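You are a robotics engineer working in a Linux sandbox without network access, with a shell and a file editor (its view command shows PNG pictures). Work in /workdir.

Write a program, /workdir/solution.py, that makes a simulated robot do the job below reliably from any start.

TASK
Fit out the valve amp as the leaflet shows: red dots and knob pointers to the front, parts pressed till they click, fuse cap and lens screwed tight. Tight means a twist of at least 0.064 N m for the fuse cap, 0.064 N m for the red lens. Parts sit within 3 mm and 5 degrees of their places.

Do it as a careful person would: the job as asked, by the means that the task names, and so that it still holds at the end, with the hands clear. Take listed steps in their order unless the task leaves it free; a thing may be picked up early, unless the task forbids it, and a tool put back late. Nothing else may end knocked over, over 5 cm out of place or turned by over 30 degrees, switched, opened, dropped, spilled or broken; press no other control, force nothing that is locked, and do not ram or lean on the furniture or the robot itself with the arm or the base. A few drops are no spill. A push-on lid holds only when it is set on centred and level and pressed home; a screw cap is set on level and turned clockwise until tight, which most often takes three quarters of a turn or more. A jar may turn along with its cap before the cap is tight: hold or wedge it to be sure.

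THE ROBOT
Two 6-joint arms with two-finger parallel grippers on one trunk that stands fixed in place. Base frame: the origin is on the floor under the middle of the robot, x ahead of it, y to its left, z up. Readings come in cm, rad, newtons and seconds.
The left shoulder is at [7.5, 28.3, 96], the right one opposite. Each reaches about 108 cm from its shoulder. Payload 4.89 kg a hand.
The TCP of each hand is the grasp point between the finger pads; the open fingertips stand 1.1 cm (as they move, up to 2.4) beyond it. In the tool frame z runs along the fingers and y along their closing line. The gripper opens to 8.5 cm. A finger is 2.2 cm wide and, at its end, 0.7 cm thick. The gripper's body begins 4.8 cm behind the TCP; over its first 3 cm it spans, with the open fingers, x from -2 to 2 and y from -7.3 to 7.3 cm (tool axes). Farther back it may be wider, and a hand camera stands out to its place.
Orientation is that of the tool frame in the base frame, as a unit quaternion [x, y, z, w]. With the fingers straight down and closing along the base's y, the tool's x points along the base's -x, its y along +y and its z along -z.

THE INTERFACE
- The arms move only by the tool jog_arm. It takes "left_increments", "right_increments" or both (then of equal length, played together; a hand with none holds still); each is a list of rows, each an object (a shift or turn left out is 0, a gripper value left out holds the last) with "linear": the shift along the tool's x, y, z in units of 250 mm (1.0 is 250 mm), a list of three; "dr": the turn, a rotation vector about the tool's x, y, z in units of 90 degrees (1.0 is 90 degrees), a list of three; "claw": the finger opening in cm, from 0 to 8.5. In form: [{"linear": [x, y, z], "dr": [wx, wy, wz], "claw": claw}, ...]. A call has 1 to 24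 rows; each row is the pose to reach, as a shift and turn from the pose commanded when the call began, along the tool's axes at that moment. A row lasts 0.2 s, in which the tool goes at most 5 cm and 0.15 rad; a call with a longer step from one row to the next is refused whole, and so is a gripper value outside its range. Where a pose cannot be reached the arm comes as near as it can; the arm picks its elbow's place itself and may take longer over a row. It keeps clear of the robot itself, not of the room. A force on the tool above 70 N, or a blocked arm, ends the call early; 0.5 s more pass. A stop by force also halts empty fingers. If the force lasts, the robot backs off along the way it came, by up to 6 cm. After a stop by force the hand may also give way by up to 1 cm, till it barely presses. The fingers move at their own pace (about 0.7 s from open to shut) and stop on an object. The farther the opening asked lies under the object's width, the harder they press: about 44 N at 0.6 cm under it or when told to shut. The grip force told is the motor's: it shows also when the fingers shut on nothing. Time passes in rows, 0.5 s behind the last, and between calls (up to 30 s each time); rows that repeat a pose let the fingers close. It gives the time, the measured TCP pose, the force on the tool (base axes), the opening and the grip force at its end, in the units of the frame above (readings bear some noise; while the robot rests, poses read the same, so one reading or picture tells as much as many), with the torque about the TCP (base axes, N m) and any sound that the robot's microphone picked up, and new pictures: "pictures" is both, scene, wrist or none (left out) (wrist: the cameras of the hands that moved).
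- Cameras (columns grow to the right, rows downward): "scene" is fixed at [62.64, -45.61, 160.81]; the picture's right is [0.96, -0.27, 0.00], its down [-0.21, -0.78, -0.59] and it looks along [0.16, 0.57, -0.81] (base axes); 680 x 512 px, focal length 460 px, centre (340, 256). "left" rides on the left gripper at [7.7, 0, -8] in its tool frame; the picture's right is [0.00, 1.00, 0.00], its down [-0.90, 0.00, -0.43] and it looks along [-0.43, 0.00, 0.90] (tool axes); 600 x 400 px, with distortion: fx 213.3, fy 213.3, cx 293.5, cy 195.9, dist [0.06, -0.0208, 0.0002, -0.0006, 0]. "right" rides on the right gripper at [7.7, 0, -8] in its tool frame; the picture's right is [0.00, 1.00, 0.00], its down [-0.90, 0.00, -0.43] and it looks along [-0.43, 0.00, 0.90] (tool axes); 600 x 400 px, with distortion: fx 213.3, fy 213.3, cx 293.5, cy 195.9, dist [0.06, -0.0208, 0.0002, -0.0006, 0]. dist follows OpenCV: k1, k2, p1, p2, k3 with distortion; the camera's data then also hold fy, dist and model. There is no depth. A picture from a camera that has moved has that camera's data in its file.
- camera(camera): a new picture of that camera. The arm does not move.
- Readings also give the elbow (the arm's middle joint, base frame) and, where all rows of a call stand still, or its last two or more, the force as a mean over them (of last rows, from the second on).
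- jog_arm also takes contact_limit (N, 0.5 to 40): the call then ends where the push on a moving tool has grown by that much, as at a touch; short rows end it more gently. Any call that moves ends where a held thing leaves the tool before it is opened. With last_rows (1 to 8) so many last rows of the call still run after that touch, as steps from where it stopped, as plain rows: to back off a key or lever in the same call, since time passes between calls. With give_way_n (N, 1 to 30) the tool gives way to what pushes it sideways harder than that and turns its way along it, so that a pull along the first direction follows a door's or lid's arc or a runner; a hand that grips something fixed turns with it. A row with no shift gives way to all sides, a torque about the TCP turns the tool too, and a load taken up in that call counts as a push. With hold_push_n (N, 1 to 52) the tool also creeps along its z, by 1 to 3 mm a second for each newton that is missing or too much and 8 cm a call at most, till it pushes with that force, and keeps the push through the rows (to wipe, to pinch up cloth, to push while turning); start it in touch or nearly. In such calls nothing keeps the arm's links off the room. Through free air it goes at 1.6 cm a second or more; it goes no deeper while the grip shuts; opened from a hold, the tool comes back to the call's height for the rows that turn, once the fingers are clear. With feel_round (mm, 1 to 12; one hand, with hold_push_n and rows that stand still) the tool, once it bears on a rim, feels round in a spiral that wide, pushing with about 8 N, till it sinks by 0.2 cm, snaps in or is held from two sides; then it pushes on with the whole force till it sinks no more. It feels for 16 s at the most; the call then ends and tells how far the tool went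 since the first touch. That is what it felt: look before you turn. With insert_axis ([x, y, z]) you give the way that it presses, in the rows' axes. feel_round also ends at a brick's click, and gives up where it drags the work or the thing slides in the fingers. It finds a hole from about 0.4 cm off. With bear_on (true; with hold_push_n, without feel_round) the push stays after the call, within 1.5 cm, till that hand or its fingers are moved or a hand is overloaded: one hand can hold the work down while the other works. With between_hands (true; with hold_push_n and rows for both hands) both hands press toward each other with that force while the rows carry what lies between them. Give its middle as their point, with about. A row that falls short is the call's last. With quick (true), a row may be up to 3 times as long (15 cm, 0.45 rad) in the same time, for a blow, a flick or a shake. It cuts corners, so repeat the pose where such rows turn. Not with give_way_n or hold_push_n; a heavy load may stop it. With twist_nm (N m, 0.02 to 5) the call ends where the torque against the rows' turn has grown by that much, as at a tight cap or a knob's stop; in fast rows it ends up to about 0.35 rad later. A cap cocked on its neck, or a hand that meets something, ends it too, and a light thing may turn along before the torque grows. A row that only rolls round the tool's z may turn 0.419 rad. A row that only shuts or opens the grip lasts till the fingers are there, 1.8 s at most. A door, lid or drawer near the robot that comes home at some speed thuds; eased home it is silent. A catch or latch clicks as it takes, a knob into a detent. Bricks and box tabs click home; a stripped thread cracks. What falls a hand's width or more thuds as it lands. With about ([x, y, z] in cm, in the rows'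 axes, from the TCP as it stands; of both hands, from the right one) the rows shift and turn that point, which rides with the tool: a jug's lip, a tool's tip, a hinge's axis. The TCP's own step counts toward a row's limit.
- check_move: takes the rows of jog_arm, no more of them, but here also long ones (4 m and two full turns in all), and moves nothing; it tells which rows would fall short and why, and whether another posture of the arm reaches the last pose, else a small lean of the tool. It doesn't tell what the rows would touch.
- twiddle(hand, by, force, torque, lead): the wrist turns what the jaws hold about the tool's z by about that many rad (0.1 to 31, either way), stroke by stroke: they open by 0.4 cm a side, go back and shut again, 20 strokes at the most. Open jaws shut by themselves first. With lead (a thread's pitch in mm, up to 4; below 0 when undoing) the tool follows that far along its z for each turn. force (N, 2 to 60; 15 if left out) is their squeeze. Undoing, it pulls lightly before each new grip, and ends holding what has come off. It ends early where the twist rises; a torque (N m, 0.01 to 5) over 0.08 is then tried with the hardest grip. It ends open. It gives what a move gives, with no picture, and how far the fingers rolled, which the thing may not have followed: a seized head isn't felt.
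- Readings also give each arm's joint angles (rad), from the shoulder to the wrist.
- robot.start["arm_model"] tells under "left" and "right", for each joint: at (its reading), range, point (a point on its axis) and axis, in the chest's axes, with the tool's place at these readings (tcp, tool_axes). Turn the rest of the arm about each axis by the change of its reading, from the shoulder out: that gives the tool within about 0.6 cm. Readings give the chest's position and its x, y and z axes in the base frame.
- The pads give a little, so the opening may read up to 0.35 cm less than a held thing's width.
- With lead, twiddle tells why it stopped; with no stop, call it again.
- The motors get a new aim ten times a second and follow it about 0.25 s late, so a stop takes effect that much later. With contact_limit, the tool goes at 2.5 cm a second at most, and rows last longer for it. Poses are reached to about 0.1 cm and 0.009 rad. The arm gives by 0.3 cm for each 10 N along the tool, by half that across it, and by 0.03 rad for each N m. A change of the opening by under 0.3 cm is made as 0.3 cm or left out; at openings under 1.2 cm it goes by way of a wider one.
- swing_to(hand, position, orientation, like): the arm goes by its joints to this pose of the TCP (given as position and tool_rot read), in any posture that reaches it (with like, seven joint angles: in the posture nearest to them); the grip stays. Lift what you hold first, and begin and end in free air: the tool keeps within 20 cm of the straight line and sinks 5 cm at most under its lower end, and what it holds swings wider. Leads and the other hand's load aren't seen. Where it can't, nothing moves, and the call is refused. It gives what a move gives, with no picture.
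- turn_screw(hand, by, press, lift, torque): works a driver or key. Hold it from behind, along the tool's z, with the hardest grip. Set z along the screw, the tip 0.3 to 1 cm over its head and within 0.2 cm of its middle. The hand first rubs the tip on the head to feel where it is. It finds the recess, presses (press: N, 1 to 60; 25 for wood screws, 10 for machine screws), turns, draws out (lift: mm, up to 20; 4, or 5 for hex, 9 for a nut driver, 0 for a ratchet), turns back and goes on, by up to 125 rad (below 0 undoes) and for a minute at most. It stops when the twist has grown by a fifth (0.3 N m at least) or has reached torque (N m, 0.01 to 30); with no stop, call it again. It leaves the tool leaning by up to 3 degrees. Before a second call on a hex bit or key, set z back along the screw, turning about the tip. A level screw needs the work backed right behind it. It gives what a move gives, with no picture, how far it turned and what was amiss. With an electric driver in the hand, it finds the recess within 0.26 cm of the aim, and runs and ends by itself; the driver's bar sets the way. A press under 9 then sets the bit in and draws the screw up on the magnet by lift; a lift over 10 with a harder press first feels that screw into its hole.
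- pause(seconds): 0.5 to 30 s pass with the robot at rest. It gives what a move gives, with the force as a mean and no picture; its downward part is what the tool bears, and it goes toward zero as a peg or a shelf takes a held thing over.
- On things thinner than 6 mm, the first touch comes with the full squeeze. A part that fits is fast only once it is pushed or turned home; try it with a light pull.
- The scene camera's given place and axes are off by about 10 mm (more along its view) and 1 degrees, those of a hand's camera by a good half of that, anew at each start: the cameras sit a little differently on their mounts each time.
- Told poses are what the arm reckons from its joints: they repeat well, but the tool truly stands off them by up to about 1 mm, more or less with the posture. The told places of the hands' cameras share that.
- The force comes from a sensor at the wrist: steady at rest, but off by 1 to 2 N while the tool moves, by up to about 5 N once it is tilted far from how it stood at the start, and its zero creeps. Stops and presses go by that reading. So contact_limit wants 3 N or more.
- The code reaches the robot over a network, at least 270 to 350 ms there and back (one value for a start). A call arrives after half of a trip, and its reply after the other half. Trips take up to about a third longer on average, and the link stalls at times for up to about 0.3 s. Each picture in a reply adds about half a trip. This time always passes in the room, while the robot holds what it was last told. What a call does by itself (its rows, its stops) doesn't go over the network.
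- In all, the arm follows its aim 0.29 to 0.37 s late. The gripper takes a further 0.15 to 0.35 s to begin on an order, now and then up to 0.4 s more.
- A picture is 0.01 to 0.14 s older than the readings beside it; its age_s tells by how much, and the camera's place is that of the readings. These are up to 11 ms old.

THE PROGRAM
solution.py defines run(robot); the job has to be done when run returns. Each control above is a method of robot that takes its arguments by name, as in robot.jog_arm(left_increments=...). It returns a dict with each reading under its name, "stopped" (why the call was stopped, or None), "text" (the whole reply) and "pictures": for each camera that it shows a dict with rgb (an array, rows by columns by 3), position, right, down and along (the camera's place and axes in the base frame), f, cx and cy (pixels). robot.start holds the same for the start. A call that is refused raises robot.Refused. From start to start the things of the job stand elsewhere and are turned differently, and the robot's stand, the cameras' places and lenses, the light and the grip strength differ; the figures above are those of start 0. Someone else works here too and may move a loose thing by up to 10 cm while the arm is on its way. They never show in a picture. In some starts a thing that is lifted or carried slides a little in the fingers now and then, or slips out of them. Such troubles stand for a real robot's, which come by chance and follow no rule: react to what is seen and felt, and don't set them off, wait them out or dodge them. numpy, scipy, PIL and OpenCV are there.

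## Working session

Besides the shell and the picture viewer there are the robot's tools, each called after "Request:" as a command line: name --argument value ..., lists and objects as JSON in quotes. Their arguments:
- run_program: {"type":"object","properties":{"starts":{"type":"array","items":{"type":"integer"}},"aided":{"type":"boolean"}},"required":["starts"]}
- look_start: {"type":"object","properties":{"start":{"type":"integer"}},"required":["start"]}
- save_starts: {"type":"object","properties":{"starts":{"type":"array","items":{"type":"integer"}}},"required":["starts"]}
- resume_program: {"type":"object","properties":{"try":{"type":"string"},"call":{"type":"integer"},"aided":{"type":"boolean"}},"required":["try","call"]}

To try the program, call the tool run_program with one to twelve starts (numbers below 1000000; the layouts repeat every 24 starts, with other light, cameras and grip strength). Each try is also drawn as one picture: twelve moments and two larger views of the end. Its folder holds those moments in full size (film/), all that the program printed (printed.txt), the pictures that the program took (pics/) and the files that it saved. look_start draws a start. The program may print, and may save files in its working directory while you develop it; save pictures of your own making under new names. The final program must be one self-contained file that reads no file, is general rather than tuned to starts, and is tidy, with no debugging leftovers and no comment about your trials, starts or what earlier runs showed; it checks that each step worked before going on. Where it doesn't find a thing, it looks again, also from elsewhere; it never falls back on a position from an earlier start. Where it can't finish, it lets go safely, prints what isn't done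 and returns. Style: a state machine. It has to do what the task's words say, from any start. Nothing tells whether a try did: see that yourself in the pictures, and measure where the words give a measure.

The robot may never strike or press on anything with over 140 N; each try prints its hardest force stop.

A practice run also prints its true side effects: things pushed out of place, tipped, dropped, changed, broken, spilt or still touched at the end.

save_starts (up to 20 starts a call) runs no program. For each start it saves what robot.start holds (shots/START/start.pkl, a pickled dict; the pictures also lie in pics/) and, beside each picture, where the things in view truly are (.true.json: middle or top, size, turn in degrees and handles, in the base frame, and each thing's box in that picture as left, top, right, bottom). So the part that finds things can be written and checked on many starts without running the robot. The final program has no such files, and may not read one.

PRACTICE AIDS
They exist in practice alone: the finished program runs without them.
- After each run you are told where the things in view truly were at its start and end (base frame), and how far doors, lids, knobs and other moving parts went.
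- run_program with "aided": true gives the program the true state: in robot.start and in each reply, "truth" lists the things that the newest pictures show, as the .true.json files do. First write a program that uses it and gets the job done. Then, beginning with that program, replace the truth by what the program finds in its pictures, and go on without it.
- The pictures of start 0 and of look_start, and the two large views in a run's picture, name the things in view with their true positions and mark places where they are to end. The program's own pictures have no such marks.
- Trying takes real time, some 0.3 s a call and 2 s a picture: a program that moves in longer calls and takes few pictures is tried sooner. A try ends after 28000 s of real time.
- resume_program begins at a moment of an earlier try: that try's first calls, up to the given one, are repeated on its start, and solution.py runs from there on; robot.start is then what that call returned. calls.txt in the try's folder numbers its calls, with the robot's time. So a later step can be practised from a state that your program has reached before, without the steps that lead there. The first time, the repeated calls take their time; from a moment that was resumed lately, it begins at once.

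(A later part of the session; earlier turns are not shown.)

```bash
cd /workdir && ls && wc -l src/*.py dev/*.py && cat src/a_geometry.py
```

```text
dev
pics
runs
shots
solution.py
src
start0
tools_list.py
v
  268 src/a_geometry.py
  223 src/b_models.py
  294 src/c_vision.py
  158 src/d_bench.py
  183 src/e_motion.py
   21 dev/amps.py
   67 dev/ba0.py
   52 dev/ds.py
   21 dev/e1.py
   29 dev/e2.py
   32 dev/e3.py
   45 dev/e4.py
   34 dev/e5.py
   29 dev/e6.py
  100 dev/lib0.py
   36 dev/m1.py
   17 dev/mont.py
   62 dev/x_survey.py
 1671 total
"""Fits out the valve amp in the leaflet's order.

The program finds the amp, calibrates the hand cameras on its red dots and then, part by part,
finds the part by fitting its shape to pictures, plans a grasp, turns it over between the hands
where that is needed, and presses or screws it home. `Fitter` at the end is the state machine.

Lengths are in cm, and poses are 4x4 matrices (or stacks of them). The amp's frame has its origin
in the middle of the top plate, x towards the back and y to the left. A part's frame has its
origin in the middle of its foot, z towards its top and x towards its red dot or pointer.
"""
from dataclasses import dataclass, field
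from functools import cached_property, lru_cache
from itertools import product

import cv2
import numpy as np
from scipy.ndimage import grey_dilation
from scipy.optimize import least_squares
from scipy.spatial.transform import Rotation

RANDOM = np.random.default_rng(0)
UP = np.array([0.0, 0.0, 1.0])


# ---------------------------------------------------------------- geometry

def pose_of(rotation, position):
    rotation, position = np.asarray(rotation, float), np.asarray(position, float)
    pose = np.zeros(np.broadcast_shapes(rotation.shape[:-2], position.shape[:-1]) + (4, 4))
    pose[..., :3, :3], pose[..., :3, 3], pose[..., 3, 3] = rotation, position, 1
    return pose


def vectors(*parts):
    return np.stack(np.broadcast_arrays(*parts), -1).astype(float)


def shift(x=0.0, y=0.0, z=0.0):
    return pose_of(np.eye(3), vectors(x, y, z))


def spin(rotation_vectors):
    flat = Rotation.from_rotvec(np.reshape(rotation_vectors, (-1, 3))).as_matrix()
    return pose_of(flat.reshape(np.shape(rotation_vectors) + (3,)), np.zeros(3))


def turn(axis, degrees):
    i, j = {"x": (1, 2), "y": (2, 0), "z": (0, 1)}[axis]
    pose = np.tile(np.eye(4), np.shape(degrees) + (1, 1))
    pose[..., i, i] = pose[..., j, j] = np.cos(np.radians(degrees))
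    pose[..., j, i] = np.sin(np.radians(degrees))
    pose[..., i, j] = -pose[..., j, i]
    return pose


def inverse(pose):
    rotation = np.swapaxes(pose[..., :3, :3], -1, -2)
    return pose_of(rotation, -(rotation @ pose[..., :3, 3:])[..., 0])


def place(pose, points):
    """Points (M, 3) given in each pose's frame, in the outer frame: (..., M, 3)."""
    return np.asarray(points, float) @ np.swapaxes(pose[..., :3, :3], -1, -2) + pose[..., None, :3, 3]


def origin(pose):
    return pose[..., :3, 3]


def axis_of(pose, name):
    return pose[..., :3, "xyz".index(name)]


def length(v):
    return np.sqrt(dot(v, v))


def unit(v):
    return v / np.maximum(length(v), 1e-9)[..., None]


def dot(a, b):
    return np.einsum("...i,...i->...", a, b)


def angle(a, b):
    return np.degrees(np.arccos(np.clip(dot(unit(a), unit(b)), -1, 1)))


def heading(v):
    return np.degrees(np.arctan2(v[..., 1], v[..., 0]))


def wrap(degrees):
    return (degrees + 180) % 360 - 180


def aimed(position, z, x):
    """The pose whose z axis is `z` and whose x axis lies as near to `x` as it can."""
    z, x = np.broadcast_arrays(unit(np.asarray(z, float)), np.asarray(x, float))
    y = unit(np.cross(z, x))
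    return pose_of(np.stack([np.cross(y, z), y, z], -1), position)


def grid(*ranges):
    """All combinations of the ranges' values, as one flat array for each range."""
    return [a.ravel() for a in np.meshgrid(*[np.asarray(r, float) for r in ranges], indexing="ij")]


@dataclass
class Solid:
    """A box, or a cylinder along its z if `round`."""
    pose: np.ndarray
    half: np.ndarray
    round: bool = False

    def moved(self, pose):
        return Solid(pose @ self.pose, self.half, self.round)

    def distance(self, points):
        local = np.abs((points - origin(self.pose).astype(points.dtype)) @ self.pose[:3, :3].astype(points.dtype))
        x, y, z = (local[..., i] - float(self.half[i]) for i in range(3))
        side = np.hypot(local[..., 0], local[..., 1]) - float(self.half[0]) if self.round else _corner(x, y)
        return _corner(side, z)

    def depth(self, eye, rays):
        """How far each ray goes from the eye till it meets the solid."""
        start = ((eye - origin(self.pose)) @ self.pose[:3, :3]).astype(np.float32)
        x, y, z = (self.pose[:3, :3].T.astype(np.float32) @ rays.T) + np.float32(1e-9)
        spans = [((-h - s) / r, (h - s) / r) for h, s, r in zip(self.half.astype(np.float32), start, (x, y, z))]
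        if self.round:
            a, b = x * x + y * y, x * start[0] + y * start[1]
            root = np.sqrt(np.maximum(b * b - a * (start[0] ** 2 + start[1] ** 2 - float(self.half[0]) ** 2), 0))
            spans[:2] = [((-b - root) / a, (-b + root) / a)]
        near = np.max([np.minimum(*s) for s in spans], 0)
        far = np.min([np.maximum(*s) for s in spans], 0)
        return np.where((near < far) & (near > 0), near, np.float32(np.inf))


def _corner(a, b):
    return np.hypot(np.maximum(a, 0), np.maximum(b, 0)) + np.minimum(np.maximum(a, b), 0)


def box(x, y, z):
    low, high = np.sort(np.array([x, y, z], float)).T
    return Solid(shift(*(low + high) / 2), (high - low) / 2)


def cylinder(x, y, radius, z):
    return Solid(shift(x, y, (z[0] + z[1]) / 2), np.array([radius, radius, (z[1] - z[0]) / 2]), True)


def place_balls(pose, balls):
    """Balls (M, 4) are centres with radii."""
    centres = place(pose, balls[:, :3])
    return np.concatenate([centres, np.broadcast_to(balls[:, 3:], centres.shape[:-1] + (1,))], -1)


def clearance(balls, solids, cap=3.0):
    """For each set of balls (..., M, 4), its least distance from the solids, up to `cap`."""
    sets = balls.reshape((-1,) + balls.shape[-2:]).astype(np.float32)
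    least = np.full(len(sets), cap, np.float32)
    if len(sets):
        middle = sets[..., :3].mean(0)
        spread = (length(sets[..., :3] - middle) + sets[..., 3]).max(0)
        for solid in solids:
            near = sets[:, solid.distance(middle) - spread < cap]
            if near.size:
                least = np.minimum(least, (solid.distance(near[..., :3]) - near[..., 3]).min(1))
    return least.reshape(balls.shape[:-2])


def gap_between(balls, others):
    """For each set of balls (..., M, 4), its least distance from the matching set of others."""
    a, b = balls[..., :3], others[..., :3]
    squares = dot(a, a)[..., :, None] + dot(b, b)[..., None, :] - 2 * a @ np.swapaxes(b, -1, -2)
    return (np.sqrt(np.maximum(squares, 0)) - balls[..., :, None, 3] - others[..., None, :, 3]).min((-1, -2))


# ---------------------------------------------------------------- the robot's shape

SIDE = {"left": 1, "right": -1}
OTHER = {"left": "right", "right": "left"}
UPPER_ARM, FOREARM, WRIST_ACROSS, WRIST_AHEAD, TOOL_LENGTH = 42.5, 39.2, 13.4, 10.0, 24.2
REACH = UPPER_ARM + FOREARM
CAMERA_IN_TOOL = np.array([7.7, 0.0, -8.0])
POINTING_DOWN = np.diag([1.0, -1.0, -1.0, 1.0])
WIDE_OPEN = 8.5


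def shoulder(hand):
    return np.array([6.0, 42.0 * SIDE[hand], 96.0])


def posture_for(hand, tool):
    """The arm's posture at tool poses, and how far (in cm or the like) it is from its limits.

    A posture is: the heading of the arm's plane, the wrist's distance and height in that plane,
    and the wrist's pitch, swing and roll."""
    side, along, across = SIDE[hand], axis_of(tool, "z"), axis_of(tool, "x")
    wrist = origin(tool) - TOOL_LENGTH * along - shoulder(hand)
    radius = np.maximum(length(wrist[..., :2]), WRIST_ACROSS + 1)
    plane = np.arctan2(wrist[..., 1], wrist[..., 0]) + side * np.arcsin(WRIST_ACROSS / radius)
    out, normal = vectors(np.cos(plane), np.sin(plane), 0), vectors(-np.sin(plane), np.cos(plane), 0)
    link = unit(np.cross(along, normal))
    pitch = np.arctan2(-link[..., 2], dot(link, out))
    swing = np.arccos(np.clip(-side * dot(along, normal), -1, 1))
    roll = np.arctan2(dot(np.cross(link, across), along), -dot(link, across))
    wrist = wrist - WRIST_AHEAD * link
    posture = vectors(plane, dot(wrist, out), wrist[..., 2], pitch, swing, roll)
    slack = np.min([REACH - length(posture[..., 1:3]), posture[..., 1] - 22, 30 * (3.02 - np.abs(roll)),
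                    30 * (np.sin(swing) - 0.35), 30 * (1.2 - pitch), 30 * (pitch + 1.7)], 0)
    return posture, slack


def arm_at(hand, posture):
    """The tool's poses at these postures, and balls that cover the arm's links."""
    side = SIDE[hand]
    plane, far, high, pitch, swing, roll = (posture[..., i, None] for i in range(6))
    out = np.cos(plane) * [1, 0, 0] + np.sin(plane) * [0, 1, 0]
    normal = np.cross(UP, out)
    link = np.cos(pitch) * out - np.sin(pitch) * UP
    along = -side * np.cos(swing) * normal + np.sin(swing) * np.cross(normal, link)
    first = shoulder(hand) + far * out + high * UP
    second = first - side * WRIST_ACROSS * normal
    third = second + WRIST_AHEAD * link
    tool = aimed(third + TOOL_LENGTH * along, along, -np.cos(roll) * link + np.sin(roll) * np.cross(along, link))
    span = np.hypot(far, high)
    rise = np.arctan2(high, far) + np.arccos(np.clip(
        (span ** 2 + UPPER_ARM ** 2 - FOREARM ** 2) / (2 * span * UPPER_ARM), -1, 1))
    elbow = shoulder(hand) + UPPER_ARM * (np.cos(rise) * out + np.sin(rise) * UP)
    balls = [(elbow + t * (first - elbow), 5.5) for t in np.linspace(0, 1, 7)]
    balls += [(shoulder(hand) + t * (elbow - shoulder(hand)) - side * 13.8 * normal, 7) for t in (0.4, 0.6, 0.8, 1)]
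    balls += [((first + second) / 2, 4.5), (second, 5.8), (third, 5.8)]
    return tool, np.stack([np.concatenate([c, np.full_like(plane, r)], -1) for c, r in balls], -2)


def fingertip(gap):
    """How far the fingertips stand beyond the TCP at this opening."""
    return 2.4 + 5.7 * (np.sqrt(1 - ((gap / 2 - 0.586) / 5.7) ** 2) - 0.9947)


@lru_cache(None)
def gripper_balls(gap):
    """Balls that cover the gripper and its camera, in the tool's frame."""
    y, z = gap / 2, fingertip(gap)
    finger = [(x, y + 0.35, z - 0.35, 0.35) for x in (-0.75, 0, 0.75)]
    finger += [(x, y + out, z - back, 0.1) for x in (-1, 1) for out, back in ((0.1, 0.1), (0.6, 0.1), (1.25, 0.9))]
    finger += [(x, y + 0.68, z - back, 0.68) for x in (-0.5, 0.5) for back in (1.2, 2.1, 3, 3.9)]
    finger += [(x, y + out, z - 5.1, 0.75) for x in (-0.65, 0.65) for out in (0.95, 1.8, 2.6)]
    for t in (0.3, 0.6, 0.9):
        finger += [(x, (1 - t) * (y + 0.95) + t * 1.3, (1 - t) * (z - 5.1) - t * 8.3, 0.8) for x in (-1.2, 1.2)]
        finger += [(0, (1 - t) * (y + 2.6) + t * 6, (1 - t) * (z - 5.1) - t * (8.5 - 0.26 * gap), 1.1)]
    body = [(0, y, -6.8, 2) for y in (-1, 1)] + [(0, y, -9, 2.7) for y in (-2, 2)]
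    body += [(0, 0, -z, 4.1) for z in (12.8, 16, 19.5)] + [(-3.8, y, -10.3, 2.1) for y in (-0.7, 0.7)]
    body += [(8.2, 0, -9.3, 2), (5.5, 0, -11, 1.2)]
    return np.array(finger + [(x, -y, z, r) for x, y, z, r in finger] + body)


def gripper_solids(gap):
    """What a hand's camera sees of its own gripper, in the tool's frame."""
    y, z = gap / 2, fingertip(gap)
    solids = [box((-2.1, 2.1), (-3, 3), (-10, -4.7))]
    for s in (-1, 1):
        solids += [box((-1.2, 1.2), (s * (y - 0.05), s * (y + 1.45)), (z - 4.4, z + 0.1)),
                   box((-1.5, 1.5), (s * y, s * (y + 3.4)), (z - 5.7, z - 4.2)),
                   box((-2.05, 2.05), (s * 0.6 * y, s * 7.3), (-8.5, z - 4.6))]
    return solids
```

```bash
cd /workdir && cat src/b_models.py
```

```text
# ---------------------------------------------------------------- the amp and its tray

PLATE_HEIGHT = 79.7
TABLE, TRAY, FOAM = -5.7, -5.2, -4.0
RED_DOTS = np.array([(-4.18, y, 0.03) for y in (12.2, 6.6, 1.0, -5.8, -12.2)] + [(3.62, y, 0.03) for y in (11.6, 5.8, 0)])
PLATE, FRONT_STRIP = box((-10, 10), (-16, 16), (TRAY, 0)), box((-10, -4.8), (-16, 16), (TRAY, 0))
TRANSFORMER = box((2.9, 9.5), (-14.6, -6.9), (0, 6.4))
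BIG_FOAM, SMALL_FOAM = box((-2.7, 9.5), (19.5, 37.5), (TRAY, FOAM)), box((-10.3, -5.7), (20.5, 36.5), (TRAY, -4.3))
FUSE_BLOCK = box((-9.75, -7.25), (-22.25, -19.75), (TRAY, -3.9))
AMP_SOLIDS = [
    PLATE, TRANSFORMER, BIG_FOAM, SMALL_FOAM, FUSE_BLOCK,
    *[cylinder(5.8, y, 1.5, (0, 1.0)) for y in (11.6, 5.8, 0)],
    *[cylinder(-2, y, 1.5, (0, 1.0)) for y in (-5.8, -12.2)],
    *[cylinder(-2, y, 1.25, (0, 1.55)) for y in (12.2, 6.6, 1.0)],
    *[cylinder(-7.6, y, 0.3, (0, 1.4)) for y in (12.5, 7.5, 2.5, -2.5)],
    cylinder(-7.6, -7.6, 0.5, (0, 0.9)), cylinder(-7.6, -13, 0.95, (0, 1.2)), cylinder(-7.6, -13, 0.58, (0, 1.85)),
]
TRAY_SOLIDS = [
    box((-30, 60), (-80, 80), (TABLE - 6, TABLE)), box((-12.6, 12.6), (-39.5, 39.5), (TABLE, TRAY)),
    *[box((12.2 * s, 12.7 * s), (-39.5, 39.5), (TABLE, -4.4)) for s in (-1, 1)],
    *[box((-12.6, 12.6), (39.1 * s, 39.6 * s), (TABLE, -4.4)) for s in (-1, 1)],
    *[box((8.4 * s, 10.8 * s), (14.4 * t, 16.8 * t), (TRAY, -4.0)) for s in (-1, 1) for t in (-1, 1)],
]
WALL = box((-200, 200), (59, 99), (-100, 100))
CLUTTER_ZONE = box((-25, 25), (-50, 56), (TABLE, 5.5))
LEAFLET_ZONE = box((0, 10), (-26, 28), (0, 31)).moved(shift(13, 0, TABLE) @ turn("y", 30))


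# ---------------------------------------------------------------- the parts

class Look:
    """Samples of how a round part looks, in a frame on its axis whose x points at the camera.

    A sample is a point, a vector and two normals; it shows if either normal faces the camera. For
    an edge the vector is its stretch of that edge, for a patch of colour its normal times its area.
    A dome's samples are offsets from its middle, in a frame that is tipped up towards the camera."""

    def __init__(self):
        self.rows = []

    def add(self, points, vector, normal, other, paint, dome=np.nan):
        for row in zip(*np.broadcast_arrays(points, vector, normal, other)):
            self.rows.append((np.array(row), paint, dome))
        return self

    def wall(self, z, radius, paint=None, sides=True):
        """A cylinder's or cone's wall from z[0] to z[1]."""
        count = int(np.clip(round((z[1] - z[0]) / 0.7), 1, 6))
        share = (np.arange(count) + 0.5) / count
        low, high = np.broadcast_to(radius, 2)
        heights, radii, step = z[0] + share * (z[1] - z[0]), low + share * (high - low), (z[1] - z[0]) / count
        for side in (-1, 1) if sides else ():
            self.add(vectors(0, side * radii, heights), [0, side * (high - low) / count, step], UP, -UP, "edge")
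        for out in outward([-42, 0, 42]) if paint else ():
            self.add(radii[:, None] * out + heights[:, None] * UP, 0.8 * out * step * low, out, out, paint)
        return self

    def ring(self, z, radius, face=0, front=True):
        """A circular edge; its far half shows only across an end face, whose normal is `face` along z."""
        count = 12 if radius > 1 else 8
        out = outward((np.arange(count) + 0.5) * 360 / count)
        out = out if face else out[out[:, 0] > 0]
        return self.add(radius * out + z * UP, np.cross(UP, out) * radius * 6.28 / count,
                        out if front else face * UP, face * UP if face else out, "edge")

    def end(self, z, radius, face, paint, area=None):
        """A patch of colour on an end face, sampled at this radius."""
        return self.add(radius * outward([45, 135, 225, 315]) + z * UP, face * UP * (area or 2 * radius ** 2),
                        face * UP, face * UP, paint)

    def dome(self, z, radius, paint):
        x, y, _ = outward(np.arange(-75, 76, 30)).T
        self.add(radius * vectors(0, y, x), 0.52 * radius * vectors(0, x, -y), [1, 0, 0], [1, 0, 0], "edge", z)
        inside = 0.45 * radius * vectors(0, [-1, 0, 1], [0.3, 1, 0.3])
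        return self.add(inside, [0.5 * radius ** 2, 0, 0], [1, 0, 0], [1, 0, 0], paint, z)

    def block(self, half, middle):
        """The twelve edges of a box."""
        axes = np.eye(3)
        for i, first, second in product(range(3), (-1, 1), (-1, 1)):
            one, two = first * axes[(i + 1) % 3], second * axes[(i + 2) % 3]
            count = int(np.clip(half[i], 0, 6))
            for share in (np.arange(count) + 0.5) / max(count, 1) * 2 - 1:
                self.add([middle + half * (one + two + share * axes[i])], 2 * half * axes[i] / count, one, two, "edge")
        return self

    def patch(self, points, normal, area, paint):
        return self.add(points, area * np.asarray(normal), normal, normal, paint)

    @cached_property
    def table(self):
        samples, paints, domes = zip(*self.rows)
        return np.array(samples, np.float32), np.array(paints), np.array(domes, np.float32)


def outward(degrees):
    return vectors(np.cos(np.radians(degrees)), np.sin(np.radians(degrees)), 0)


@dataclass(eq=False)
class Kind:
    """A kind of part. `body` is where it may be gripped; `mark` is the radius and height of its dot."""
    name: str
    height: float
    radius: float
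    body: tuple
    look: Look
    seats: list
    mark: tuple = None
    holes: list = ()
    half_length: float = None

    @cached_property
    def solid(self):
        if self.half_length:
            return box((-self.half_length, self.half_length), (-self.radius, self.radius), (0, self.height))
        return cylinder(0, 0, self.radius, (0, self.height))

    @cached_property
    def balls(self):
        if self.half_length:
            x, y, z = grid(np.linspace(-8, 8, 9), (-2.1, 2.1), (0.5, 5, 9.5))
            return np.r_[vectors(x, y, z, 0.5), vectors([-9.1, 9.1], 0, 0.55, 0.55)]
        small = min(0.45, self.radius)
        rims = [(*(self.radius - small) * out[:2], z, small) for out in outward(np.arange(0, 360, 60))
                for z in (self.body[0] + small, self.height - small)]
        core = min(self.radius, self.height / 2)
        return np.array(rims + [(0, 0, small, small)]
                        + [(0, 0, z, core) for z in np.linspace(core, self.height - core, int(self.height / 1.5) + 1)])

    def samples(self, poses, eye):
        """Points, vectors, visibility and paints of its look at these poses, seen from `eye`."""
        table, paints, domes = self.look.table
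        frames = poses if self.half_length else aimed(origin(poses), axis_of(poses, "z"), eye - origin(poses))
        frames = frames.astype(np.float32)
        seen_from = place(inverse(frames), eye[None]).astype(np.float32)
        local = np.repeat(table[None], len(poses), 0)
        round_ = ~np.isnan(domes)
        if round_.any():
            middle = np.float32(domes[round_][0] * UP)
            tip = turn("y", angle(seen_from[:, 0] - middle, UP) - 90)[:, None, :3, :3]
            local[:, round_] = local[:, round_] @ np.swapaxes(tip, -1, -2)
            local[:, round_, 0] += middle
        way = seen_from - local[:, :, 0]
        facing = (dot(way, local[:, :, 2]) > 0) | (dot(way, local[:, :, 3]) > 0)
        axes = np.swapaxes(frames[:, :3, :3], -1, -2)
        return local[:, :, 0] @ axes + origin(frames)[:, None], local[:, :, 1] @ axes, facing, paints


def octal_valve(base, glass):
    look = Look().wall((1.05, 2.8), 1.58, base).ring(1.05, 1.58, -1).ring(2.8, 1.58)
    look.wall((3.9, 6.9), 0.9, "glass").ring(7.1, 1.0, 1)
    for (z0, r0), (z1, r1) in zip(glass, glass[1:]):
        look.wall((z0, z1), (r0, r1))
    return look.dome(*glass[-1], "glass")


def cage_look():
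    look = Look().block(np.array([8.45, 2.55, 5]), 5 * UP)
    for s in (-1, 1):
        for normal in ([1, 0, 0], [-1, 0, 0]):
            look.patch(vectors(8.4 * s, *grid((-2.1, 2.1), (0.5, 3.5, 6.5, 9.5))), normal, 2, "black")
        look.patch(vectors(np.linspace(-8, 8, 6), 2.55 * s, [[0.35], [9.65]]).reshape(-1, 3), [0, s, 0], 2, "black")
    return look


def leaflet_look():
    x, z = grid(np.linspace(-20.4, 20.4, 7), np.linspace(0.5, 29, 5))
    margin = (np.abs(x) > 20) | (z < 1)
    look = Look().block(np.array([21, 0.05, 14.85]), 14.85 * UP)
    return look.patch(vectors(x, 0, z)[margin], [0, 1, 0], 5, "paper")


LEAFLET = Kind("leaflet", 29.7, 0.3, None, leaflet_look(), [], half_length=21)
CAGE = Kind("cage", 10.0, 2.58, (0, 10), cage_look(), [(5.8, 5.8, 0)], half_length=8.5)
POWER_VALVE = Kind("power valve", 9.0, 1.5, (1.05, 7.9), octal_valve("black", [(2.9, 1.45), (7.55, 1.45)]),
                   [(5.8, 11.6, 0.1), (5.8, 5.8, 0.1)], (1.58, 1.85), [(7, 35, -5.0), (7, 28.5, -5.0)])
RECTIFIER = Kind("rectifier", 9.0, 1.78, (1.05, 7.9),
                 octal_valve("brown", [(2.9, 1.4), (5.2, 1.8), (7.0, 1.3), (7.75, 1.25)]),
                 [(5.8, 0, 0.1)], (1.58, 1.85), [(7, 22, -5.0)])
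CAPACITOR = Kind("capacitor", 7.0, 1.6, (0.95, 7.0),
                 Look().wall((0.95, 2.7), 1.6, "black").wall((2.7, 7.0), 1.6, "can").ring(0.95, 1.6, -1)
                 .ring(2.7, 1.6).ring(7.0, 1.6, 1).end(7.0, 0.9, 1, "metal").end(0.95, 1.25, -1, "black", 1),
                 [(-2, -5.8, 0.1), (-2, -12.2, 0.1)], (1.6, 1.85), [(0, 25, -5.0), (0, 32, -5.0)])
SMALL_VALVE = Kind("small valve", 5.5, 1.05, (0.75, 4.7),
                   Look().wall((0.8, 4.3), 1.05).ring(0.75, 1.05, -1).wall((1.7, 3.9), 0.63, "glass")
                   .ring(4.35, 1.03).dome(4.3, 1.05, "glass"),
                   [(-2, y, 0.15) for y in (12.2, 6.6, 1.0)], (1.05, 2.85), [(-8, y, -4.9) for y in (22.5, 28.5, 34.5)])
SHIELD = Kind("shield", 5.8, 1.45, (0, 5.8),
              Look().wall((0, 5.8), 1.45, "metal").wall((0.5, 5.3), 0.7).ring(0, 1.45, -1).ring(5.8, 1.42, 1)
              .ring(5.8, 0.55, 1, front=False).end(5.8, 1.0, 1, "metal", 1.2),
              [(-2, y, 0.2) for y in (12.2, 6.6, 1.0)])
KNOB = Kind("knob", 1.7, 1.0, (0, 1.7),
            Look().wall((0.25, 1.7), (0.98, 0.9), "cream").ring(0.1, 1.18, -1).ring(1.7, 0.9, 1)
            .end(1.7, 0.55, 1, "cream").end(0, 0.8, -1, "cream", 0.8),
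            [(-7.6, y, 0.25) for y in (12.5, 7.5, 2.5, -2.5)], (0.9, 1.7))
FUSE = Kind("fuse", 3.2, 0.3, (0, 3.2),
            Look().wall((0, 0.65), 0.3, "metal").wall((0.65, 2.55), 0.3).wall((2.55, 3.2), 0.3, "metal")
            .ring(0, 0.3, -1).ring(0.65, 0.3).ring(2.55, 0.3).ring(3.2, 0.3, 1).end(3.2, 0.1, 1, "metal", 0.07),
            [(-7.6, -13, 0)], holes=[(-8.5, -21, TRAY)])
FUSE_CAP = Kind("fuse cap", 2.3, 0.94, (0, 2.3),
                Look().wall((0, 2.3), 0.93, "black").ring(0, 0.93, -1).ring(2.3, 0.93, 1)
                .ring(0, 0.6, -1, front=False).end(2.3, 0.55, 1, "black").end(0, 0.55, -1, "black"),
                [(-7.6, -13, 1.2)])
LENS = Kind("lens", 1.55, 0.9, (0, 1.0),
            Look().wall((0, 0.9), 0.88, "metal").ring(0, 0.88, -1).ring(0.9, 0.88, 1).ring(0.95, 0.7)
            .dome(0.87, 0.68, "red").end(1.3, 0.25, 1, "red", 0.4),
            [(-7.6, -7.6, 0.3)])

# Ranges of lightness, redness and yellowness (see View.tones) that each paint may show.
METAL = ((-0.6, 0.8), (-0.08, 0.14), (-0.1, 0.16))
BLUE = ((-1.3, 0.1), (-0.9, -0.25), (-0.8, -0.3))
PAINTS = {
    "black": [((-2.5, -0.6), (-0.12, 0.3), (-0.12, 0.25))],
    "metal": [METAL], "blue": [BLUE], "can": [METAL, BLUE],
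    "glass": [((-1.0, 0.1), (-0.03, 0.25), (0.0, 0.25))],
    "brown": [((-1.5, -0.4), (0.4, 1.0), (0.1, 0.5))],
    "cream": [((-0.3, 0.7), (0.0, 0.12), (0.12, 0.3))],
    "red": [((-1.2, 0.1), (0.7, 1.8), (-0.15, 0.3))],
    "paper": [((0.0, 0.9), (-0.03, 0.15), (-0.03, 0.2))],
}
```

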